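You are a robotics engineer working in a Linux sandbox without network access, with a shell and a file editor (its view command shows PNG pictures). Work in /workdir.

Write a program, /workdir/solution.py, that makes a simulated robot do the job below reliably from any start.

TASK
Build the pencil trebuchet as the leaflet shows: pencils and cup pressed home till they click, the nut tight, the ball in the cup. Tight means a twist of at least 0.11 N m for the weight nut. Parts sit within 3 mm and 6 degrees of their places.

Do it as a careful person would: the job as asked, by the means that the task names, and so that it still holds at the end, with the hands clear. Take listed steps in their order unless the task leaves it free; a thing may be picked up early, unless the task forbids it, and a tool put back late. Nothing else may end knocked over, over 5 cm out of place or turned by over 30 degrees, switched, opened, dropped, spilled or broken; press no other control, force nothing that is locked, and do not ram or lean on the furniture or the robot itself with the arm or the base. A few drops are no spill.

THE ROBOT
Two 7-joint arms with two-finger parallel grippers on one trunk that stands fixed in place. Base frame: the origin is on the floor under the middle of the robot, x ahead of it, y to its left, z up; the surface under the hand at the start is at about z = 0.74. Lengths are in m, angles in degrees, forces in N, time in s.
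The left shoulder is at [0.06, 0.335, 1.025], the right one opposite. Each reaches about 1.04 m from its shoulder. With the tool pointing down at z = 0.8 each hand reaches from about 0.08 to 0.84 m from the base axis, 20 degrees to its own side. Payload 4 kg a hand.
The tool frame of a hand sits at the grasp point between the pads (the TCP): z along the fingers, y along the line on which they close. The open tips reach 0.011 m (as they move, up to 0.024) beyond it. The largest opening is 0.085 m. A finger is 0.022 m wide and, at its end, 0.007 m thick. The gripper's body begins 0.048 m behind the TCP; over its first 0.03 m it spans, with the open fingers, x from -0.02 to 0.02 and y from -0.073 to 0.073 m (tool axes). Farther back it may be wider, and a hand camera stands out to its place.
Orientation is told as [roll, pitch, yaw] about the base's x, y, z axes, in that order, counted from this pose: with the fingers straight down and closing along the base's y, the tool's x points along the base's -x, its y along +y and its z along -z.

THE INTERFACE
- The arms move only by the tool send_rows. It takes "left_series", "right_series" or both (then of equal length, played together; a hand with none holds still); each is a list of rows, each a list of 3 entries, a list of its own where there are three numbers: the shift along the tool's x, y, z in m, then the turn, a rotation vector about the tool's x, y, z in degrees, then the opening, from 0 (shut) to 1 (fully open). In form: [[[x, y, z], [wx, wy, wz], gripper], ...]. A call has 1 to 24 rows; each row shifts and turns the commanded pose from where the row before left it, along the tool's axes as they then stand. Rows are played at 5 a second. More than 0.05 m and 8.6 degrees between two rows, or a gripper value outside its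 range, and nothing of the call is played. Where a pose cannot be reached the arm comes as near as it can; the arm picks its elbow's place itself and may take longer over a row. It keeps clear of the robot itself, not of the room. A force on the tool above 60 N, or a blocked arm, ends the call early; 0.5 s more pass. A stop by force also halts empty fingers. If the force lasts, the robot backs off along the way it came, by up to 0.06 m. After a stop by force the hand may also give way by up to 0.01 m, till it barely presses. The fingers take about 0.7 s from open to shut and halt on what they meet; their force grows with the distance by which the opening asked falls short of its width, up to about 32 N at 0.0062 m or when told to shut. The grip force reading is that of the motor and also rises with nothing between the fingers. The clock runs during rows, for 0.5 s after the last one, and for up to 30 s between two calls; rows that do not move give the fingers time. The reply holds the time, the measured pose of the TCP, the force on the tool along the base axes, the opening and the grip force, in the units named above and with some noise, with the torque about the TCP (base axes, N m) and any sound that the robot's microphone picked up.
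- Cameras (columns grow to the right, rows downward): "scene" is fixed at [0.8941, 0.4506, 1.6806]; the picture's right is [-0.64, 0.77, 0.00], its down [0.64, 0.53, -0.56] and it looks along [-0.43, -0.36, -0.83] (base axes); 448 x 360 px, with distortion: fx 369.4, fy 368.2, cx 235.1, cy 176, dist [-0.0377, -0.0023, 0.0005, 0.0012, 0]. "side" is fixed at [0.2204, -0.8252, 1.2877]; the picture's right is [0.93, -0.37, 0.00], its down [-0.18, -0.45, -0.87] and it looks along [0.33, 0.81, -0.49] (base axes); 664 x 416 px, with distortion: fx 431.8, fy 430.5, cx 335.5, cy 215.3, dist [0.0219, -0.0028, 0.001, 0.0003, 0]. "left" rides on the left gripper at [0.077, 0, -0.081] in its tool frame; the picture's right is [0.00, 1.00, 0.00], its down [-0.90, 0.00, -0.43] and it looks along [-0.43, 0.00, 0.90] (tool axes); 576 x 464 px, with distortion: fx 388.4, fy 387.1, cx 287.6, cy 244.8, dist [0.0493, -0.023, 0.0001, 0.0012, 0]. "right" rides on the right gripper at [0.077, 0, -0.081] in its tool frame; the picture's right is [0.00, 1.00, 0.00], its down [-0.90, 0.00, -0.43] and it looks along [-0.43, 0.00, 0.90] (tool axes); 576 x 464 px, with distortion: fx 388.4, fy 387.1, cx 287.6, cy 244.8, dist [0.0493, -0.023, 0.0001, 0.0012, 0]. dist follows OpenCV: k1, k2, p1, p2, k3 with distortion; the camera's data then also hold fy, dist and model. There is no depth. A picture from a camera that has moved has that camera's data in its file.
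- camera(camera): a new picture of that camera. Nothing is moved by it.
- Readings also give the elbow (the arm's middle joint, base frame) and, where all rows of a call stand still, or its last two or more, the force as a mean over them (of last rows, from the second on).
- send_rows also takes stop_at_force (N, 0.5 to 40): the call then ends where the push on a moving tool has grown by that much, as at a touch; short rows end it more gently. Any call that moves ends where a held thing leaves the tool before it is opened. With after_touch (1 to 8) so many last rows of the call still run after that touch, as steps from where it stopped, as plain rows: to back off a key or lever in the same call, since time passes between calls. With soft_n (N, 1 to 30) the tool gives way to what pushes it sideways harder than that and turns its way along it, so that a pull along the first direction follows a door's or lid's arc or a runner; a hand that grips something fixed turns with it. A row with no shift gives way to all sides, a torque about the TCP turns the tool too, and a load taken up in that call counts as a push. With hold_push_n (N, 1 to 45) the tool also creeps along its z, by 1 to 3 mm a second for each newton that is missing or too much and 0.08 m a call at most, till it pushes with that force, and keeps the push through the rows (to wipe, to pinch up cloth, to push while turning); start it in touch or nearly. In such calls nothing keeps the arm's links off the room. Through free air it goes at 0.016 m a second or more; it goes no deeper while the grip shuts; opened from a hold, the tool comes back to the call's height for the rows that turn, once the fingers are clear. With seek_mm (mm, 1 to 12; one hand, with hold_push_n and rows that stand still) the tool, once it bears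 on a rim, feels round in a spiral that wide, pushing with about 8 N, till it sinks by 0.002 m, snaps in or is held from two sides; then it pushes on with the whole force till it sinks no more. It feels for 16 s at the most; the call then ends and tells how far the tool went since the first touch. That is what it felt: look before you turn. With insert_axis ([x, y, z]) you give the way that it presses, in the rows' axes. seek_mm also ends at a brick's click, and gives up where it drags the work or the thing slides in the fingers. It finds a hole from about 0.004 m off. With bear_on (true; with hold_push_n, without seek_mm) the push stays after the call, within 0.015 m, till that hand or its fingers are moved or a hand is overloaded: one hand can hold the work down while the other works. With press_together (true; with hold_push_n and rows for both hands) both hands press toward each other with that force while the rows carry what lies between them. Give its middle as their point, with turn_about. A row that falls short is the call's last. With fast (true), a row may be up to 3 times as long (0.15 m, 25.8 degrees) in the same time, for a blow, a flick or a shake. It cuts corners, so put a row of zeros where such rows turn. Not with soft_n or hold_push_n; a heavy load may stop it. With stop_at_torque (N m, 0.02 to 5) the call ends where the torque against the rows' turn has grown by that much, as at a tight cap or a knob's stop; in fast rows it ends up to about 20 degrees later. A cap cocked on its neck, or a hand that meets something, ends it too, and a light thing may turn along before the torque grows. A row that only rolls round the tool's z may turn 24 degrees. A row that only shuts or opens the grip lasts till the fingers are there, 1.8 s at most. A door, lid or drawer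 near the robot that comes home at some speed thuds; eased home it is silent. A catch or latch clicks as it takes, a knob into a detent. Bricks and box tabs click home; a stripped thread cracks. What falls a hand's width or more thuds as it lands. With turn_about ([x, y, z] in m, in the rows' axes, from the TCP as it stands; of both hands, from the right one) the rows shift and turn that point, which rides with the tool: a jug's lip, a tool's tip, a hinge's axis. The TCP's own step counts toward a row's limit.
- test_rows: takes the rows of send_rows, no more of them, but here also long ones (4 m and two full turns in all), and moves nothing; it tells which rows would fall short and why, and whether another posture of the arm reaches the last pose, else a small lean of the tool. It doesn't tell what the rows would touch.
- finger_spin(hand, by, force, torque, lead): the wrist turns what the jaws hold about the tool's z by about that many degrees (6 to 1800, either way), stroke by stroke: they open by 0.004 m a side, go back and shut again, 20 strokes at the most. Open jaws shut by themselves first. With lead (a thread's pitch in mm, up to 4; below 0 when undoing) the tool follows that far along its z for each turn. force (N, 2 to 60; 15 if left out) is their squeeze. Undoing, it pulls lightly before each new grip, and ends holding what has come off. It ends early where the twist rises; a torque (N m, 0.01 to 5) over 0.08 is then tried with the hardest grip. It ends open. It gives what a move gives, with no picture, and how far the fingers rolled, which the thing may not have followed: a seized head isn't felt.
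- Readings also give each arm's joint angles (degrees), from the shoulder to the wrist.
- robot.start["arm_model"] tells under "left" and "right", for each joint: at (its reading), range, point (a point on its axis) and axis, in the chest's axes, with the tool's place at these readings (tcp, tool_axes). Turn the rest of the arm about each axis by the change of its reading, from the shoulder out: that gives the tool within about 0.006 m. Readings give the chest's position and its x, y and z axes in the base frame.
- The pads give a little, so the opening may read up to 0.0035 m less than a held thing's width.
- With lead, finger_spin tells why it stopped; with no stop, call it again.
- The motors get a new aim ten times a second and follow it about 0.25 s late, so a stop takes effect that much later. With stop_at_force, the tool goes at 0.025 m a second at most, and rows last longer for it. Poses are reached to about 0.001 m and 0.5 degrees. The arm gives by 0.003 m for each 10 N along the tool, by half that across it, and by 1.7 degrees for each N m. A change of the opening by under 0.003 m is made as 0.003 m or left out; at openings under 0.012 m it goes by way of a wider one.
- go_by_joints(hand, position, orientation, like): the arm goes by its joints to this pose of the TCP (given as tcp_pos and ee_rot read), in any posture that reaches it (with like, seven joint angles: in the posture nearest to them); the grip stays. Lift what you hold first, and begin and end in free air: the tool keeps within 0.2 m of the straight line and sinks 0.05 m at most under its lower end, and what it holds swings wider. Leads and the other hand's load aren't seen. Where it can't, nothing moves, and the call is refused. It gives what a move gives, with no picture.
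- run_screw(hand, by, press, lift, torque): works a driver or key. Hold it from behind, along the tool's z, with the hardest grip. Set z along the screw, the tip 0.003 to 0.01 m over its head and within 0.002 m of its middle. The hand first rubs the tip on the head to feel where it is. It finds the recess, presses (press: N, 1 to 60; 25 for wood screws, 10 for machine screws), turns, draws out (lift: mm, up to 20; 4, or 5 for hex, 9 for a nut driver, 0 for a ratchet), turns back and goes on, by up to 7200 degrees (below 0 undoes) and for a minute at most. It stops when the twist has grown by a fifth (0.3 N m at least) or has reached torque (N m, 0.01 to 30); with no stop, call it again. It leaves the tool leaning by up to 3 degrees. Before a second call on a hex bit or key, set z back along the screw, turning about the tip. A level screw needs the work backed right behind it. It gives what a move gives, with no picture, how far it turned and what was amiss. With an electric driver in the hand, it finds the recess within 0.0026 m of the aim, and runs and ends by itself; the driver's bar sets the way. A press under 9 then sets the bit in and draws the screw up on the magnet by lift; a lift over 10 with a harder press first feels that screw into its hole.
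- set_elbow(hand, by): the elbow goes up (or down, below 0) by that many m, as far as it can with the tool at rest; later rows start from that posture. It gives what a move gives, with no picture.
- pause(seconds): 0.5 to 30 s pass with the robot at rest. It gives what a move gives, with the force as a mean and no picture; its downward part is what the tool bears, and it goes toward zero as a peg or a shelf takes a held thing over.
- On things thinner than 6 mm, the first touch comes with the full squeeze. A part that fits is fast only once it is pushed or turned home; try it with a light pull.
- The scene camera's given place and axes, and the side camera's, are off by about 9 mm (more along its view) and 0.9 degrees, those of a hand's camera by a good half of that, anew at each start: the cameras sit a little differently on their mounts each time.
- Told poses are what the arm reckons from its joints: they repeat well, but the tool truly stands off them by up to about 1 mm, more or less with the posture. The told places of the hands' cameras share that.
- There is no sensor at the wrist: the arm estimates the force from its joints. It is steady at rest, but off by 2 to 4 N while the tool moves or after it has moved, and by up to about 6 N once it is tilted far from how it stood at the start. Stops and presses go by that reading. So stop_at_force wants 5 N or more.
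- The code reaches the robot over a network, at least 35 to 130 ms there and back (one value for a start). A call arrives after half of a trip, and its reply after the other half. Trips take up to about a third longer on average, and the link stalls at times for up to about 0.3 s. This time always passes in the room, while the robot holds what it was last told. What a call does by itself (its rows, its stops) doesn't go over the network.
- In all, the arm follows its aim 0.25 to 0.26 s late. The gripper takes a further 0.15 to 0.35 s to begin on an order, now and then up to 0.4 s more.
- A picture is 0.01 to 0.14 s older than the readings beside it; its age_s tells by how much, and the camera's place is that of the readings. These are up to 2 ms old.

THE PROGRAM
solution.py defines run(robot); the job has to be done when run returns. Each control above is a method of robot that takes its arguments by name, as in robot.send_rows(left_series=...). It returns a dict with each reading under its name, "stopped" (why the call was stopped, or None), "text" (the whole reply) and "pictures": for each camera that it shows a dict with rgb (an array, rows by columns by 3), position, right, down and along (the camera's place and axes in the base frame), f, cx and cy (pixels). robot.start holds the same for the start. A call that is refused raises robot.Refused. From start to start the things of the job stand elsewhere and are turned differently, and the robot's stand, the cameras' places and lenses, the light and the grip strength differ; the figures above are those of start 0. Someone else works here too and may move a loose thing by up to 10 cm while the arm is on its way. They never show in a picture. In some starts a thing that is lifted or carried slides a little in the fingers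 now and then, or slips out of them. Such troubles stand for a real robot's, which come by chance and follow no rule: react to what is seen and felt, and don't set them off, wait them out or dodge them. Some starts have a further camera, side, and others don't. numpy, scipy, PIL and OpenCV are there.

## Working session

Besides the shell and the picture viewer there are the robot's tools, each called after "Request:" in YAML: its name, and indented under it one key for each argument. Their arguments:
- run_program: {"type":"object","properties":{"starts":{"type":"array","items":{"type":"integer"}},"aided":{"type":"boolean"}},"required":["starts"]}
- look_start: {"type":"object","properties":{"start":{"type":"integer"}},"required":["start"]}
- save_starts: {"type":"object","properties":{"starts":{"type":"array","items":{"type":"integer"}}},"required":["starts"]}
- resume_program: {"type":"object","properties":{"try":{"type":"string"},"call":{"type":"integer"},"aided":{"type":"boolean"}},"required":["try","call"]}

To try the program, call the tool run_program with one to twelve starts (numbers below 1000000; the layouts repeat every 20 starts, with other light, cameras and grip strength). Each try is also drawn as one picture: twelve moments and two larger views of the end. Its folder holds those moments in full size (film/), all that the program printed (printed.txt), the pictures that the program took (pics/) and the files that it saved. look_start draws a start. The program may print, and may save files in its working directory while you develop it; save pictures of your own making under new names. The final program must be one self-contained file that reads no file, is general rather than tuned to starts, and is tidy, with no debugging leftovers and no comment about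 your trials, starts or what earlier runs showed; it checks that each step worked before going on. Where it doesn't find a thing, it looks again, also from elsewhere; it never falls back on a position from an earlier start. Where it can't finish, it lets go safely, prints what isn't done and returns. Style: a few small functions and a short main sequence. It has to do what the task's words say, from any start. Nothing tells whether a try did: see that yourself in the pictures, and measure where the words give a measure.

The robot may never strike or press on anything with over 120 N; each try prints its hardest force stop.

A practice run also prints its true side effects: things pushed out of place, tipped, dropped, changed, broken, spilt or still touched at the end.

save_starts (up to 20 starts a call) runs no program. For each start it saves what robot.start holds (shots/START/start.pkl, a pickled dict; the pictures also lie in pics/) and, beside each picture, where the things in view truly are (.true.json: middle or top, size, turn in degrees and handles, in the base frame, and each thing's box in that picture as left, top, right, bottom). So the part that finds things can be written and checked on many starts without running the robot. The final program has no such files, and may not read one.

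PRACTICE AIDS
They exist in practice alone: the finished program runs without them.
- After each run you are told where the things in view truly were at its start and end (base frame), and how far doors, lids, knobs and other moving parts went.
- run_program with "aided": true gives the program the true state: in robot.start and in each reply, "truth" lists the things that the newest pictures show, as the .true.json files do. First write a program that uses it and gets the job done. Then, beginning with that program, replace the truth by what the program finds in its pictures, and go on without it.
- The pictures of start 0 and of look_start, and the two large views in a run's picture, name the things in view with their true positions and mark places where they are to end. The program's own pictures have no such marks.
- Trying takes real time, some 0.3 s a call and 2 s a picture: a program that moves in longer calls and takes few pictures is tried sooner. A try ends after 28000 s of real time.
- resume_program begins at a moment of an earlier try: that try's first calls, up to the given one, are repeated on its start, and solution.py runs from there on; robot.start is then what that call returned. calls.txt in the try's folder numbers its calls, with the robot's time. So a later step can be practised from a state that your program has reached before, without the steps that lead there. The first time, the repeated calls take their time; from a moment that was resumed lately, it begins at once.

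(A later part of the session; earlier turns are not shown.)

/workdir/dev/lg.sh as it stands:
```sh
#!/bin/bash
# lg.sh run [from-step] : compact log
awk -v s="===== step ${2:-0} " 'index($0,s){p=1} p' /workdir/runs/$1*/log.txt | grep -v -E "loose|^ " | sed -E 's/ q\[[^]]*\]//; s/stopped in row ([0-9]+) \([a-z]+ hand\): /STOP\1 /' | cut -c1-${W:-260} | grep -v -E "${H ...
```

```bash
cd /workdir/dev; HIDE='^$' W=235 ./lg.sh 049_start5506 18 | grep -n -E "." | sed -n '/follow/,$p' | cut -d: -f2- | grep -v "set_ hand" | head -75
```

```text
[879] follow 0879_l cup 1 merit 0.80 at [538.2 193.2 972.8] d [-0.1 0.1 -0.2] rot [0.6 -0.2 -0. ] 
[879] locate 0879_l arm 1 merit 0.56 at [565. 104.8 955.6] d [-0.7 0.5 0. ] rot [0. 0. -0.2] 
[880] send l7 [550.1 219.6 975.1] r[-0.1 -0.7 -113.7] F[-2.2 1. 1.4] w29.9 g5.3 | 
[881] send l4 [551.8 219.2 974.7] r[-0.2 -0.7 -113.7] F[-2.9 0.3 0.9] w29.9 g5.3 | 
[882] send l4 [551.8 219.5 974.7] r[-0.1 -0.7 -113.7] F[-3. 0.8 -0.5] w29.9 g5.3 | 
[884] send r20 [578.6 0.9 1039.4] r[0. -0.4 126.6] F[-0.3 -1.1 0.3] w9.4 g0.1 | 
[886] locate 0886_r nut 1 merit 0.62 at [578.2 1.5 975. ] d [1.2 -0.2 0. ] rot [-0. -0. 0.1] 
[887] send r5 [579.9 1. 1014.2] r[-0.1 -0.4 126.7] F[-1.2 -0.6 2.5] w9.4 g0.1 | 
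[888] send r4 [578. 0.8 1014.3] r[0. -0.4 126.7] F[0.6 1. 3.8] w9.4 g0.0 | 
[889] send r4 [577.8 1.2 1014.2] r[0. -0.4 126.7] F[-0.3 1.5 3.1] w9.4 g0.1 | 
[890] send r4 [578.9 1.9 1014.5] r[0. -0.4 126.7] F[-0.5 -1.8 3.8] w9.4 g0.2 | 
[891] send r12 force=6 [579.4 1.9 1006.4] r[-0.3 -0.3 126.7] F[0.7 -0.5 8.5] w9.7 g0.1 | 
[891] TROUBLE the nut was not felt
[892] send l1 [551.8 219.5 975. ] r[-0.1 -0.6 -113.7] F[-1.5 1.1 -0.7] w29.9 g5.0 | 
[893] send l4 force=15 [552.1 219.8 986.9] r[-0.1 -0.6 -113.6] F[-2.6 0.1 -0.1] w29.9 g4.5 | 
[894] send r1 [579.5 1.9 1006.4] r[-0.2 -0.2 126.6] F[1. 0.2 -0.2] w19.1 g0.1 | 
[895] send r1 [579.5 1.9 1006.6] r[-0.3 -0.2 126.6] F[1. 0.2 -0.3] w19.1 g0.0 | 
[896] send r4 [578.8 1.8 1044.3] r[0.2 -0.3 126.6] F[-0.2 -2.1 0.7] w19.1 g0.1 | 
[898] send r20 [471.5 -400.9 1038.8] r[-0.3 0. -179.9] F[0.8 -1.1 1.9] w19.1 g0.0 | 
[900] send l3 [538.8 193.4 995.5] r[-0.1 -0.6 -113.7] F[-2.2 1.4 0.9] w29.9 g5.4 | 
[902] follow 0902_l cup 1 merit 0.79 at [538.6 193.6 973.5] d [-0. 0. 0.] rot [-0.4 0.2 -0. ] 
[902] locate 0902_l arm 1 merit 0.62 at [565.5 104.9 955.7] d [0.6 0.1 0. ] rot [0. 0. -0.1] 
[903] send l7 [550.5 218.9 975.5] r[-0.2 -0.1 -113.9] F[-1. 0.3 -0.2] w29.9 g4.9 | 
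[904] send l4 [552.6 219.6 974.1] r[-0.2 -0.1 -113.9] F[-1.8 0.1 1.1] w29.9 g4.9 | 
[905] send l4 [552.8 219.5 975. ] r[-0.2 -0.1 -113.9] F[-1. -0.4 0.1] w29.9 g4.6 | 
[906] send l4 [552.4 218.9 974.4] r[-0.2 -0.1 -113.9] F[-2.5 1.3 0.5] w29.9 g5.3 | 
[908] send r20 [579.8 0.9 1038.5] r[0.3 -0.3 126.7] F[0.1 -0.9 0.6] w10.4 g0.1 | 
[910] locate 0910_r nut 1 merit 0.60 at [578.5 1.4 975.1] d [-0.1 -0.1 0. ] rot [-0. -0. -0.4] 
[911] send r5 [579.9 0.4 1013.7] r[-0.1 -0.3 126.2] F[0.4 -2.4 1.6] w10.4 g0.1 | 
[912] send r4 [579.1 1.3 1015.1] r[-0.1 -0.3 126.2] F[0.6 -0.9 1.4] w10.4 g0.0 | 
[913] send r4 [578.2 2.1 1013.9] r[-0.1 -0.3 126.2] F[-0.2 -0.6 1.6] w10.4 g0.1 | 
[914] send r4 [579.1 0.8 1014.4] r[0. -0.3 126.2] F[-0.5 -1.3 -0.1] w10.4 g0.0 | 
[915] send r12 force=6 [578.9 0.7 1006.8] r[0. -0.3 126.2] F[-0.4 0.7 1.4] w10.4 g0.1 | STOP12 ; 
[916] send r9 [579.2 0.8 1006.6] r[-0.4 -0.2 126.2] F[-0.1 0.1 13.3] w10.4 g0.6 | 
[917] send r6 [579.4 0.9 1006.6] r[-0.6 -0.2 126.2] F[-1.3 -2.1 21.6] w10.8 g0.7 | 
[919] send l4 [539.1 193.6 995.7] r[-0.1 -0.1 -113.9] F[-3.1 1.1 -0.3] w29.9 g4.9 [579.2 1.1 1006.6] r[-0.7 -0.1 126.1] F[-0.3 -2.8 21. ] w10.8 g0.5 | 
[921] follow 0921_l cup 1 merit 0.66 at [538.4 193.1 973.8] d [-0.1 -0.4 -0.5] rot [2.2 -0.9 -0. ] 
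[921] locate 0921_l arm 1 merit 0.55 at [566. 105.6 955.7] d [0.4 0.7 0. ] rot [0. 0. 0.] 
[922] send l7 [551.3 220.7 976.5] r[0. -2.3 -113.9] F[-2.2 1.2 1.1] w29.9 g4.8 [579.3 1. 1006.5] r[-0.7 -0.2 126.1] F[-0.4 -2.2 20.8] w10.8 g0.7 | 
[923] send l4 [553.3 220.6 975.1] r[0. -2.2 -113.9] F[-1.8 1.4 1.3] w29.9 g5.1 [579.2 1. 1006.5] r[-0.7 -0.2 126.2] F[-0.3 -1.9 21.4] w10.4 g0.1 | 
[924] send l4 [553.3 220.8 975. ] r[0. -2.3 -113.9] F[-3.5 3. 1. ] w29.9 g5.4 [579.3 0.9 1006.5] r[-0.7 -0.2 126.1] F[-0.5 -2. 21.3] w10.4 g0.4 | 
[925] send l4 [552.9 221.5 975.3] r[0. -2.3 -113.9] F[-2.1 0.4 0.3] w29.9 g5.7 [579.3 1. 1006.5] r[-0.7 -0.2 126.2] F[-0.7 -2. 21.8] w10.4 g0.1 | 
[926] send l5 [552.8 221.2 970.7] r[0.1 -2.3 -113.9] F[-1.9 0.6 3.4] w29.9 g5.3 [579.1 1.3 1006.5] r[-0.7 -0.1 126.2] F[-1.4 -1.4 21. ] w10.4 g0.4 | 
[927] send l1 [553.5 221.6 969.9] r[0. -2.3 -113.9] F[-1.9 1.7 4.6] w29.9 g5.4 [579.1 1.2 1006.5] r[-0.7 -0.1 126.2] F[-1.3 -1.8 22. ] w10.4 g0.0 | 
[928] send l1 [553. 222. 968.8] r[0. -2.2 -113.9] F[-1.1 3.6 4. ] w29.9 g5.1 [579. 1.2 1006.6] r[-0.7 0. 126.1] F[-0.6 -2.2 21.8] w10.4 g0.1 | 
[929] send l1 [552.7 221.7 967.6] r[0. -2.2 -113.9] F[-0.9 1.8 4.9] w29.9 g5.6 [579. 1.2 1006.6] r[-0.7 0. 126.2] F[-1.1 -2. 22.5] w10.4 g0.6 | 
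[930] send l1 [553.1 221.7 966.3] r[0. -2.2 -113.9] F[-1.3 1.4 3.4] w29.9 g5.0 [579.1 1.2 1006.6] r[-0.7 0. 126.2] F[-1.6 -2. 21.7] w10.4 g0.1 | 
[931] send l1 [553.4 221.9 965. ] r[0. -2.2 -113.9] F[-1.1 2.9 4. ] w29.9 g5.6 [579.3 1.2 1006.6] r[-0.7 0. 126.1] F[-2.8 -1.3 25. ] w10.4 g0.2 | 
[932] send l1 [553.3 221.8 963.3] r[0. -2.2 -113.9] F[-1.8 1.6 4.3] w29.9 g5.0 [579.2 1.1 1006.6] r[-0.7 0. 126.2] F[-1.8 -1.2 22.9] w10.4 g0.1 | 
[933] send l1 [552.6 221.8 962.6] r[0. -2.3 -113.9] F[-2.9 2.1 2.5] w29.5 g4.7 [579.3 1. 1006.5] r[-0.7 0. 126.2] F[-0.2 -1.8 23. ] w10.4 g0.0 | 
[934] send l1 [553.6 222.1 961.4] r[0. -2.2 -113.9] F[-2.8 2.1 2.7] w29.5 g5.1 [579.4 0.8 1006.5] r[-0.7 0. 126.1] F[-0.7 -1.6 20.3] w10.8 g0.7 | 
[935] send l1 [553.3 222.2 959.2] r[0. -2.3 -113.9] F[-3.3 1.4 3.2] w29.5 g4.4 [579.4 0.9 1006.4] r[-0.8 0. 126.2] F[-1. -2.1 22.3] w10.8 g0.3 | 
[936] send l1 [553.6 222.1 958.8] r[0. -2.2 -113.9] F[-2.4 2.8 2.6] w29.5 g4.9 [579.3 0.4 1006.4] r[-0.8 0. 126.1] F[-0.7 -1.9 22.6] w10.8 g0.7 | 
[937] send l1 [553.4 222.3 957.5] r[0. -2.2 -113.9] F[-1.4 1.8 4.7] w29.5 g4.8 [579.5 0.5 1006.4] r[-0.8 0. 126.1] F[-1. -1.7 22.3] w10.8 g0.7 | 
[938] send l1 [553.7 222.1 956.8] r[0. -2.2 -113.9] F[-0.6 2.4 4. ] w29.5 g4.7 [579.5 0.6 1006.4] r[-0.8 0. 126.1] F[-0.2 -0.8 22.3] w10.8 g0.0 | 
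[939] send l1 [553.6 222.2 955.3] r[0.1 -2.2 -113.9] F[-2.3 1.7 3.9] w29.5 g4.3 [579.6 0.5 1006.3] r[-0.9 0. 126.1] F[-1. -2.3 22.6] w10.8 g0.4 | 
[940] send l1 [553.4 222.5 954.6] r[0.1 -2.2 -113.9] F[-1.6 1.2 3.6] w29.5 g4.5 [579.6 0.5 1006.3] r[-0.9 0. 126.1] F[-0.8 -2.5 20.5] w11.2 g0.1 | 
[941] send l1 [553.5 222.6 952.3] r[0.1 -2.2 -113.9] F[-1.3 2.2 3.3] w29.5 g4.3 [579.8 0.7 1006.4] r[-0.9 0. 126.1] F[-1.3 -1.6 22.4] w10.8 g0.7 | 
[941] TROUBLE the cup did not click
[942] send l1 [553.1 222.1 951.4] r[-0.1 -2.5 -113.9] F[-2.3 1.1 0.4] w39.2 g0.0 [579.8 0.3 1006.3] r[-0.9 -0.1 126.1] F[-1.3 -2.2 21.3] w10.8 g0.0 | 
[943] send l1 [553.2 222.2 951.7] r[-0.1 -2.4 -113.9] F[-2.4 1.3 0.3] w39.2 g0.0 [579.8 0.4 1006.3] r[-0.9 -0.1 126. ] F[-1.2 -2.2 21.5] w10.8 g0.2 | 
[944] send l4 [553.8 224.2 996.4] r[0. -2.4 -113.9] F[-2.5 1.6 -0.1] w39.2 g0.2 [580. 0.3 1006.3] r[-0.9 -0.1 126. ] F[-1.2 -2.1 21.3] w10.8 g0.5 | 
[945] send r1 [579.9 0.4 1006.4] r[-0.9 -0.2 126. ] F[-1.5 -1.9 3.2] w21.2 g0.0 | 
[946] send r1 [579.9 0.4 1006.4] r[-0.9 -0.2 126. ] F[-1.7 -1.9 3.2] w21.2 g0.2 | 
[947] send r4 [578.3 0.8 1035.3] r[0.1 -0.2 126. ] F[2.1 -0.9 0.6] w21.2 g0.1 | 
[949] send r20 [470.3 -400.4 1040.2] r[-0.2 0.1 -179.9] F[-1.1 -1.7 1.9] w21.2 g0.1 | 
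[951] send l7 [530.7 231.2 1025.6] r[15.4 -0.6 -105.4] F[-2. 1. -0.7] w39.2 g0.0 | 
[952] send l1 [531. 231.3 1025.2] r[15.6 -0.3 -105.3] F[-2.3 1.1 -0.3] w85.3 g0.2 | 
[956] send l13 [557. 199.7 1026.4] r[-14.5 -0.4 -179.9] F[-1.8 0.6 0.1] w85.3 g0.1 | 
[960] send l18 [530.5 224.5 1026.5] r[-14.7 -0.4 59.8] F[-1.1 2.6 -0.5] w85.3 g0.0 | 
[962] examine at place cup False
[964] send l10 [485.3 249. 960.5] r[-14.6 29.7 104.9] F[-0.9 1.4 -0.3] w85.3 g0.1 | 
[968] send l16 [712.9 238.9 834.4] r[-14.6 -0.3 60.2] F[-1.9 0.6 0.4] w85.3 g0.1 | 
[973] send l21 [727.2 256.8 833.9] r[15.6 -0.2 -150.2] F[-1.3 1. 1.1] w85.3 g0.0 | 
[978] send l11 [728.4 213.7 834.9] r[-14.6 -0.4 150.2] F[-1.8 2.4 -0.5] w85.3 g0.1 | 
```

```bash
cd /workdir/dev; HIDE='^$' W=150 ./lg.sh 049_start5506 18 | awk -F'[][]' '$2>=835 && $2<=879' | grep -v "set_ hand" | grep -E "l1 |r1 |force=|examine|locate|l2[0-9]|l[1-9][0-9] " | tail -22; python3 - <<'E'
import cv2,numpy as np,glob
fs=[glob.glob(f'/workdir/runs/049_start5506/[o]{n:04d}_?.jpg') or glob.glob(f'/workdir/runs/049_start5506/v{n:04d}_?.png') for n in (921,954,958,962)]
cv2.imwrite('/tmp/m.png',np.hstack([cv2.resize(cv2.imread(f[0]),(480,386)) for f in fs]))
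E
grep -h -E "follow .* cup" -A1 ../runs/04[789]*/log.txt | grep -o "send.*" | head -0; for r in ../runs/04[789]*; do awk '/step 18/{p=1} p&&/follow/{f=1} f&&/send/{match($0,/w[0-9.]+ g[0-9.]+/); printf "%s | ", substr($0,RSTART,RLENGTH); exit}' $r/log.txt; done
```

```text
[835] send r1 [737.8 -210.4 771.3] r[-0.2 -0.3 179.4] F[0.2 -2.2 1.8] w29.9 g5.2 | 
[836] send r1 [737.8 -210.4 771.3] r[-0.2 -0.3 179.4] F[0.2 -2. 1.9] w29.9 g5.8 | 
[844] send r8 force=6 [422.3 -43.8 773.2] r[-0.2 -0.2 0.3] F[0.6 -1.9 3.8] w29.9 g5.0 | 
[845] send r4 force=6 [422.3 -43.3 771.2] r[-0.2 -0.2 0.3] F[-1.1 -1.9 5.9] w29.9 g5.1 | 
[846] send r1 [422.2 -43.5 768.8] r[-0.2 -0.2 0.3] F[-0.8 -1.6 2.4] w39.6 g0.1 | 
[847] send r1 [422.3 -43.4 769. ] r[-0.2 -0.2 0.3] F[-0.9 -1.6 2.7] w39.6 g0.1 | 
[851] send r1 [430.2 -22.2 830.7] r[-14.4 0.4 -15. ] F[-0.5 1.1 0.9] w85.3 g0.0 | 
[862] examine cup True [423.1 -43.4 750. ] z-axis [-0. 0.1 100. ] 
[866] send l24 [420.6 -42.6 826.9] r[0. 0. -148.9] F[-1.8 1.1 1.4] w60.5 g0.1 | 
[868] locate 0868_l cup 1 merit 0.86 at [423.1 -42.9 750. ] d [-0. 0.5 0. ] rot [-0. 0. 0.2] 
[873] send l9 force=8 [423.1 -42.7 770.4] r[0. 0. -149.] F[-2.1 0. -0.9] w38.5 g0.1 | 
[874] send l1 [423. -42.8 771.6] r[0. 0. -149.] F[-2.7 0.2 -0.8] w29.9 g5.3 | 
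[875] send l1 [423. -42.8 771.6] r[0. 0. -149.] F[-2.5 0.2 -0.8] w29.9 g5.0 | 
[877] send l20 [538.6 193.4 994.6] r[-0.2 0. -113.6] F[-1. 1. -0.7] w29.9 g5.2 | 
[879] locate 0879_l arm 1 merit 0.56 at [565. 104.8 955.6] d [-0.7 0.5 0. ] rot [0. 0. -0.2] 
w29.6 g18.4 | w29.9 g18.5 | w29.3 g18.9 | w30.1 g17.8 | w30.0 g18.3 | w30.0 g17.8 | w29.6 g19.5 | w29.9 g16.3 | w29.6 g18.7 | w28.8 g20.4 | w30.1 g20.2 | w28.8 g15.9 | w30.1 g17.8 | w29.1 g18.7 | w29.6 g17.8 | w29.7 g17.9 | w28.9 g16.6 | w29.6 g21.0 | w29.6 g19.9 | w29.3 g17.3 | w29.2 g18.6 | w28.9 g3.3 | w29.1 g19.7 | w29.5 g18.3 | w29.6 g15.8 | w29.9 g5.3 | w29.3 g16.9 | w28.8 g19.0 | w29.2 g18.4 | w30.0 g20.7 | 
```

View /tmp/m.png

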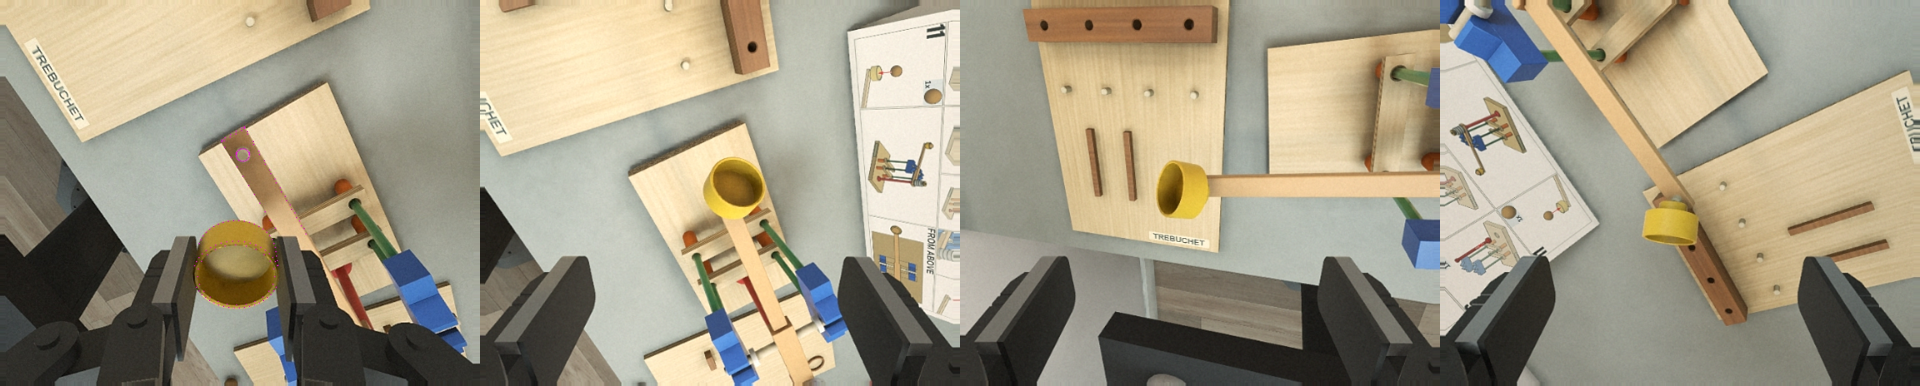

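```bash
cd /workdir/dev; for r in ../runs/049* ../runs/048_start1{08,14}; do printf "%s " $(basename $r | cut -c10-); awk '/===== step/{s=$4; f=0} /follow/{f=1} f==1&&/send/&&(s==0||s==4||s==5||s==8||s==10||s==12||s==14||s==17||s==18||s==19){match($0,/w[0-9.]+ g[0-9.]+/); printf "%s:%s | ", s, substr($0,RSTART,RLENGTH); f=2}' $r/log.txt; echo; done; HIDE='^$' W=200 ./lg.sh 049_start118 18 | grep -E "send l1 |send r1 |heard|follow" | cut -c1-110 | head -24
```

```text
10011 0:w7.0 g34.0 | 4:w14.8 g3.3 | 5:w14.4 g5.2 | 8:w19.9 g33.9 | 10:w17.9 g33.8 | 12:w17.5 g33.3 | 14:w33.1 g33.5 | 17:w26.1 g34.4 | 18:w29.6 g19.9 | 18:w29.6 g20.0 | 19:w21.8 g17.6 | 
11112 0:w7.2 g22.6 | 0:w7.2 g22.6 | 0:w7.2 g23.0 | 0:w7.2 g22.5 | 4:w15.1 g2.4 | 5:w14.9 g2.8 | 8:w19.9 g22.7 | 10:w18.0 g23.0 | 12:w17.5 g23.2 | 14:w34.0 g23.2 | 17:w25.6 g22.6 | 18:w29.3 g17.3 | 18:w29.3 g17.6 | 19:w22.1 g17.8 | 
117 0:w7.0 g24.4 | 4:w14.8 g3.7 | 5:w15.2 g2.8 | 8:w20.0 g24.2 | 10:w18.1 g24.3 | 12:w17.8 g24.0 | 14:w33.7 g24.0 | 17:w24.8 g24.2 | 18:w29.2 g18.6 | 18:w29.2 g18.1 | 19:w21.8 g18.1 | 
118 0:w7.2 g21.9 | 4:w14.8 g2.2 | 5:w15.2 g3.5 | 8:w20.1 g22.0 | 10:w17.9 g22.1 | 12:w17.5 g21.8 | 14:w33.8 g21.5 | 17:w25.5 g21.9 | 18:w28.9 g3.3 | 18:w28.9 g2.7 | 19:w22.0 g4.0 | 
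2203 0:w7.2 g34.0 | 4:w14.9 g4.1 | 5:w14.9 g4.5 | 8:w20.0 g33.9 | 10:w18.0 g33.5 | 12:w17.6 g33.7 | 14:w32.4 g33.7 | 17:w25.6 g33.5 | 18:w29.1 g19.7 | 18:w29.1 g18.7 | 19:w22.0 g17.8 | 
3304 0:w7.2 g32.2 | 4:w14.9 g3.0 | 5:w14.9 g2.6 | 8:w19.9 g32.4 | 10:w18.0 g32.8 | 12:w17.5 g32.4 | 14:w32.4 g32.4 | 17:w25.6 g32.3 | 18:w29.5 g18.3 | 18:w29.5 g17.9 | 19:w22.1 g18.1 | 
4405 0:w7.2 g43.6 | 4:w14.4 g3.5 | 5:w14.4 g4.3 | 8:w20.0 g44.7 | 10:w18.0 g43.8 | 12:w17.6 g43.6 | 14:w33.2 g43.8 | 17:w25.2 g43.3 | 18:w29.6 g15.8 | 18:w29.6 g21.2 | 19:w22.0 g16.8 | 
5506 0:w7.2 g21.4 | 4:w14.8 g2.5 | 5:w14.8 g1.4 | 8:w20.2 g22.0 | 10:w18.0 g21.9 | 12:w17.6 g21.3 | 14:w33.5 g21.7 | 17:w24.8 g21.9 | 18:w29.9 g5.3 | 18:w29.9 g4.9 | 18:w29.9 g4.8 | 
6607 0:w7.3 g30.9 | 4:w14.7 g3.9 | 5:w14.7 g1.9 | 8:w20.0 g31.4 | 10:w18.0 g30.5 | 12:w17.6 g31.2 | 14:w34.1 g30.8 | 17:w26.0 g31.0 | 18:w29.3 g16.9 | 18:w29.3 g17.4 | 19:w20.9 g31.1 | 
7708 0:w7.1 g28.0 | 4:w15.2 g3.2 | 5:w14.9 g2.1 | 8:w20.1 g28.1 | 10:w18.0 g27.8 | 12:w17.7 g27.7 | 14:w32.5 g27.8 | 17:w26.0 g27.7 | 18:w28.8 g19.0 | 18:w28.8 g18.6 | 19:w22.0 g16.8 | 
8809 0:w7.2 g24.7 | 4:w15.2 g2.7 | 5:w14.8 g3.2 | 8:w20.0 g25.0 | 10:w18.0 g24.4 | 12:w17.6 g24.9 | 14:w32.8 g24.6 | 17:w25.6 g24.9 | 18:w29.2 g18.4 | 18:w29.2 g18.6 | 19:w22.0 g17.6 | 
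9910 0:w7.1 g34.9 | 4:w14.8 g3.0 | 5:w14.8 g2.5 | 8:w20.0 g34.3 | 10:w18.1 g34.7 | 12:w17.6 g35.0 | 14:w32.3 g34.7 | 17:w24.8 g35.0 | 18:w30.0 g20.7 | 18:w30.0 g20.1 | 19:w22.0 g20.4 | 
108 0:w7.1 g38.8 | 4:w14.9 g3.7 | 5:w14.3 g3.8 | 8:w20.1 g38.1 | 10:w18.0 g38.6 | 12:w17.7 g38.9 | 14:w33.2 g39.0 | 17:w25.1 g39.3 | 18:w30.1 g17.8 | 18:w30.1 g17.3 | 19:w22.0 g18.1 | 
114 0:w7.3 g42.4 | 4:w14.8 g3.6 | 5:w14.8 g4.6 | 8:w20.0 g43.1 | 10:w17.9 g43.3 | 12:w17.7 g42.8 | 14:w33.5 g42.5 | 17:w26.0 g42.5 | 18:w28.9 g16.6 | 18:w28.9 g16.1 | 19:w22.1 g16.4 | 
[1064] send r1 [390.2 -126.1 822.7] r[15.7 0.1 104.2] F[0.8 0.6 0.9] w84.7 g0.0 | 
[1089] send l1 [367.7 -130.8 771.5] r[-0.3 0.3 91.1] F[0.7 0. 1.9] w29.6 g4.3 | 
[1090] send l1 [367.7 -130.8 771.5] r[-0.3 0.3 91.1] F[0.7 0. 1.9] w29.6 g4.4 | 
[1094] follow 1094_l cup 1 merit 0.81 at [506.7 164.4 970. ] d [-0.1 0.5 -4.3] rot [-0.6 -0.2 -0. ] 
[1112] follow 1112_l cup 1 merit 0.85 at [506.7 164.7 975.4] d [0. 0. -0.2] rot [-0.9 -0.4 -0. ] 
[1118] send l1 [517.2 138. 973.6] r[-0.1 -1.2 107.6] F[0.7 -0.9 3.1] w28.9 g3.4 [525. -81.1 1006.4] r[-0.6 0. 
[1119] send l1 [518. 137.8 972.2] r[0. -1.2 107.6] F[0.6 -0.9 1.9] w28.9 g2.8 [525.2 -81. 1006.4] r[-0.6 0. 12
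[1120] send l1 [517.5 137.8 971. ] r[-0.1 -1.2 107.6] F[0.1 -0.8 3.1] w28.9 g2.8 [525.1 -81. 1006.4] r[-0.6 0.
[1121] send l1 [517.2 138. 970.4] r[-0.1 -1.2 107.6] F[0.7 -0.7 3.6] w28.9 g4.0 [525.2 -81.1 1006.4] r[-0.6 0.
[1122] send l1 [517.7 138.1 969.5] r[-0.1 -1.2 107.6] F[0.4 -0.2 3.7] w28.9 g3.2 [525.1 -81.5 1006.4] r[-0.6 0
[1123] send l1 [517.9 138.2 969. ] r[-0.2 -1.1 107.7] F[-0.2 0.1 5. ] w28.9 g3.7 [525.7 -81.7 1006.3] r[-0.8 0
[1124] send l1 [518.1 137.9 967. ] r[-0.2 -1.2 107.6] F[-0.1 -0.1 3. ] w28.9 g3.1 [525.9 -81.2 1006.2] r[-1. 0
[1125] send l1 [518.3 138. 965.6] r[-0.2 -1.2 107.6] F[0.4 -0.4 5.6] w28.9 g3.4 [526. -81.4 1006.3] r[-1. 0.1 
[1126] send l1 [517.9 137.8 964.3] r[-0.1 -1.2 107.6] F[-0.3 -1.5 1.2] w38.8 g0.0 [525.9 -81.5 1006.2] r[-1. 0
[1127] send l1 [518. 137.8 964.5] r[-0.2 -1.2 107.6] F[-0.6 -1.5 1.1] w38.8 g0.1 [525.9 -81.5 1006.2] r[-1. 0.
[1130] send r1 [524.9 -81.3 1006.5] r[-0.4 0. 121.7] F[0.6 0.5 2.3] w20.5 g0.0 | 
[1131] send r1 [524.9 -81.3 1006.5] r[-0.5 0. 121.7] F[0.6 0.5 1.9] w20.5 g0.0 | 
[1140] send r1 [362.8 -476.8 823.8] r[15.5 0.1 74.1] F[0.4 -0.2 -0.7] w85.1 g0.1 | 
[1145] send r1 [356.3 -477.6 825.8] r[-14.6 -0.4 -105.7] F[1.3 1.1 1.1] w85.1 g0.0 | 
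[1162] send r1 [344.5 -472.5 773. ] r[-0.2 -15.1 -135.7] F[-0.1 1.3 1.7] w22.0 g4.1 | 
[1163] send r1 [344.5 -472.5 773. ] r[-0.2 -15.1 -135.7] F[-0.1 1.4 1.7] w22.0 g4.5 | 
[1169] follow 1169_r ball 1 merit 0.66 at [548.2 133.7 998.9] d [0.4 -0.1 2.1] rot [0. 0. 0.] 
[1175] send r1 [517.4 139. 982.8] r[0. -15. -13.7] F[-0.7 -1.1 2.5] w31.9 g0.1 | 
[1176] send r1 [517.4 139. 982.8] r[0. -15. -13.7] F[-0.7 -1. 2.5] w31.9 g0.1 | 
```

```bash
cd /workdir/dev; HIDE='set_ hand' W=150 ./lg.sh 049_start11112 0 | sed '/step 1 /q' | grep -E "follow|locate|TROUBLE|examine|force=" | awk '/force=6/{c++; if(c>3) next} /TROUBLE/{c=0} {print}' | head -44
```

```text
[121] locate 0121_l pencil 1 merit 0.80 at [614.3 120. 837.7] d [-0.3 -0.2 -0. ] rot [0. 0. -0.1] 
[124] send l9 force=8 [614.6 120.1 917.3] r[-0.1 0. -149.7] F[-1.6 1.3 0.5] w14.9 g0.0 | 
[130] follow 0130_l pencil 1 merit 0.47 at [462.7 -58.9 849.3] d [0.5 0.1 -8.4] rot [0.1 -0.7 -0. ] 
[130] locate 0130_l base 1 merit 0.90 at [501.4 -64.9 751.8] d [0.3 0.2 -0.3] rot [0. -0. 0.] 
[133] send l7 force=6 [456.8 -46. 937.4] r[-0.3 -0.6 -174.1] F[-0.8 1. 1.2] w7.2 g22.7 | STOP5 ; 
[136] send l6 force=6 [455.4 -45.8 937.3] r[-0.3 -0.6 -174.1] F[-0.7 1.5 0.7] w7.2 g22.9 | STOP4 ; 
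[139] send l7 force=6 [459.4 -46.1 937.2] r[-0.3 -0.6 -174.1] F[-1.5 0.8 1. ] w7.2 g23.1 | STOP4 ; 
[169] TROUBLE the pencil did not go in
[171] send l4 force=15 [461. -45.3 949.3] r[-0.2 -0.6 -174.1] F[-1.2 1.2 -3.6] w7.2 g22.7 | 
[175] follow 0175_l pencil 1 merit 0.46 at [460.9 -58.2 856.6] d [-0.5 0. -0.6] rot [0.1 -0.4 -0. ] 
[175] locate 0175_l base 1 merit 0.92 at [501.2 -64.6 751.6] d [-0.2 0.4 -0.1] rot [0. -0. -0.1] 
[178] send l7 force=6 [458.9 -45.2 937. ] r[-0.1 -1.1 -174.1] F[-1.9 0.2 0.7] w7.2 g23.0 | STOP5 ; 
[181] send l7 force=6 [457.1 -46. 937.2] r[-0.1 -1.1 -174.1] F[-1.9 0.8 0. ] w7.2 g22.5 | STOP5 ; 
[184] send l7 force=6 [460.3 -45.5 937.2] r[-0.1 -1.1 -174.1] F[-1.9 0.4 1.6] w7.2 g22.7 | STOP5 ; 
[214] TROUBLE the pencil did not go in
[216] send l4 force=15 [463.5 -44.3 949.3] r[-0.1 -1.1 -174.1] F[-1.3 1.4 -1.5] w7.2 g23.1 | 
[220] follow 0220_l pencil 1 merit 0.45 at [461.3 -58.2 856.8] d [0. 0. -0.5] rot [0.1 -0.7 -0. ] 
[220] locate 0220_l base 1 merit 0.93 at [501.1 -64.8 751.6] d [-0.1 -0.2 -0. ] rot [-0. 0. 0.] 
[224] send l7 force=6 [459.3 -45.7 937. ] r[0. -1.6 -174.1] F[-1.8 1. 0.9] w7.2 g22.7 | STOP5 ; 
[227] send l7 force=6 [457.4 -45.5 936.9] r[0. -1.6 -174.2] F[-0.6 1.9 0.4] w7.2 g22.4 | STOP5 ; 
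[230] send l7 force=6 [460.8 -45.2 937. ] r[0. -1.6 -174.1] F[-1.8 -0.2 0.9] w7.2 g22.5 | STOP5 ; 
[260] TROUBLE the pencil did not go in
[262] send l4 force=15 [464.3 -44.2 948.3] r[0. -1.6 -174.2] F[-0.5 0.4 -1.3] w7.2 g22.8 | 
[269] send l8 force=6 [617.8 121.2 928.3] r[0. -1.8 -149.5] F[-0.1 0. 1.1] w7.2 g22.5 | 
[270] send l3 force=6 [617.9 121.4 925. ] r[0. -1.7 -149.5] F[-0.2 0.1 1.5] w7.2 g22.8 | 
[277] locate 0277_l pencil 1 merit 0.82 at [614.2 172.3 837.7] d [-0.4 0.1 -0. ] rot [0. 0. -0.] 
[280] send l9 force=8 [614.5 172.1 916.9] r[-0.1 0. -149.6] F[-0.5 0.9 1.3] w15.1 g0.1 | 
[286] follow 0286_l pencil 1 merit 0.77 at [461.1 -59.2 856.2] d [-0. 0.1 -0.2] rot [0.2 -0.4 -0. ] 
[286] locate 0286_l base 1 merit 0.91 at [501.2 -64.8 751.6] d [0.1 -0. -0.1] rot [0. 0. 0.] 
[291] send l6 force=6 [457. -45. 916.7] r[0.1 -0.3 -173.8] F[-1.1 0.4 1.9] w7.2 g22.9 | 
[303] locate 0303_l base 1 merit 0.90 at [501.1 -65. 751.5] d [-0.2 -0.2 -0.1] rot [0. 0. -0.] 
[303] locate 0303_l pencil 1 merit 0.81 at [457. -45. 833.2] d [-0.1 0. -0.1] rot [0. 0. 0.] 
```

```bash
cd /workdir/dev; grep -B7 -A1 "met something" ../runs/049_start118/log.txt | sed -E 's/ q\[[^]]*\]//' | cut -c1-150 | grep -v set_; HIDE='set_ hand' W=150 ./lg.sh 049_start6607 20
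```

```text
[342] locate 0342_l grip 1 merit 0.85 at [425.9 6.3 756.9] d [0.1 -0.3 -0. ] rot [-0. 0. -0.1] 
[344] send l7 [425.7 5.9 838.7] r[0.2 0.1 -170.9] F[-0.9 -1.7 0.9] w46.4 g0.0 | 
[345] send l5 [426.2 5.7 819.2] r[0.1 0.1 -170.9] F[0.2 0.1 0.6] w24.3 g0.0 | 
[346] send l4 [425.8 6.7 818.9] r[0.1 0.1 -170.9] F[-1.1 0. 0.7] w24.3 g0.1 | 
[347] send l4 [425.1 5.7 819.6] r[0.1 0.1 -170.9] F[-1.7 0. 0.4] w24.3 g0.1 | 
[348] send l4 [426.2 6.8 819.5] r[0.1 0.1 -170.9] F[-0.4 -1.1 2. ] w24.3 g0.0 | 
[349] send l9 force=8 [426.8 6.4 813.1] r[0.4 0.5 -170.8] F[0.5 0. 2.3] w24.3 g0.0 | stopped in row 5 (left hand): ; 
[349] TROUBLE the fingers met something on their way in
[350] send l1 [426.3 6.6 813. ] r[0. 0.5 -170.8] F[0.6 -0.3 2.2] w34.6 g0.0 | 
--
[371] send l16 [469.3 399.5 1039.6] r[-0.2 0.1 -179.9] F[-1. -0.6 -0.3] w85.1 g0.0 | 
[373] send r22 [398.4 9.7 823.3] r[0.4 20.1 179.4] F[-1.4 -0.3 0.6] w85.1 g0.1 | 
[375] locate 0375_r grip 1 merit 0.86 at [425.5 5.6 757. ] d [0.1 -0.8 -0. ] rot [-0. 0. 0.1] 
[377] send r7 [424.5 5.7 839. ] r[0.2 -0.1 -170.8] F[0.8 -0.3 1.9] w46.4 g0.1 | 
[378] send r5 [425.6 6. 819.5] r[0.2 -0.1 -170.8] F[0.7 1.1 2.9] w23.9 g0.1 | 
[379] send r4 [425.4 5.6 819.4] r[0.2 -0.1 -170.8] F[0.3 -0.3 2.1] w23.9 g0.1 | 
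[380] send r9 force=8 [425.9 6.1 813.4] r[0.1 0.7 -170.9] F[0.5 0.2 2.7] w24.3 g0.0 | stopped in row 4 (right hand): ; 
[380] TROUBLE the fingers met something on their way in
[381] send r1 [425.3 5.6 813.9] r[0. 0.1 -170.8] F[-0.4 -0.1 2.7] w34.6 g0.1 | 
[907] ===== step 20 centre the arm cpu 109
[909] send r17 [568.4 0.9 1005.4] r[-0.2 0.1 -89.1] F[1.1 0.5 -0.7] w47.3 g0.0 | 
[911] locate 0911_r block 2 merit 0.55 at [566.4 22.6 922.2] d [-2.4 -0.5 0.3] rot [0. 0. 0.] 
[911] locate 0911_r arm 1 merit 0.64 at [567.1 56.6 955.9] d [1.1 0.2 -0. ] rot [0. -0. 0.1] 
[911] ===== step 21 clear the hands cpu 110
[913] send r21 [470.6 -399.7 1039.9] r[0. 0.1 -179.8] F[1. 0.3 -0.1] w47.3 g0.0 | 
```

```bash
cd /workdir/dev; for r in ../runs/04[789]*; do printf "%s " $(basename $r | cut -c10-); awk '/===== step/{s=$4} s==20&&/locate.* arm /{match($0,/ d \[[^]]*\] rot \[[^]]*\]/); x=substr($0,RSTART,RLENGTH); gsub(/[][]/,"",x); split(x,a," "); printf "%s/%s ", a[2], a[8]}' $r/log.txt; printf "| "; done; python3 - <<'E'
import cv2,numpy as np
cv2.imwrite('/tmp/m.png',np.hstack([cv2.imread(f'/workdir/runs/049_start11112/o{n}_l.jpg')[150:928,330:830] for n in ('0130','0220','0286')]))
E
```

```text
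104 1.6/0. 0.6/0.1 | 106 0.8/-0. | 109 0.9/0.4 0.5/-0.1 | 113 2.2/-0. 1.4/-0.3 0.7/-0.2 | 116 3./-0. -0.6/-0.1 | 119 -0.3/0. | 100 1.1/0.2 | 101 -0.2/0.1 | 102 -0./0. | 103 1.4/0.1 0.9/-0.1 | 105 2./0. 0.7/-0.4 | 107 1.1/0.4 0.3/0.3 | 108 -0.3/-0.2 | 110 1.5/0.1 -0.8/0.5 -0.3/0.3 | 111 2.3/0.1 1./0.2 | 112 1.8/0.2 0.2/-0.1 | 114 1./0.2 | 115 1.1/0.4 -0.6/0.4 | 10011 2.2/-0.1 0.4/0.1 | 11112 0.8/0.1 | 117 -1.7/0.1 -0.1/0.1 | 118 2.1/0.1 0.7/0.1 | 2203 0.5/0. | 3304 1.2/0. | 4405 -0.4/0. | 5506 | 6607 1.1/0.1 | 7708 1.3/0.1 0.9/-0.4 0.1/-0.4 | 8809 1.7/0.3 -0.2/0.2 | 9910 1.7/-0. 0.1/-0.1 | 
```

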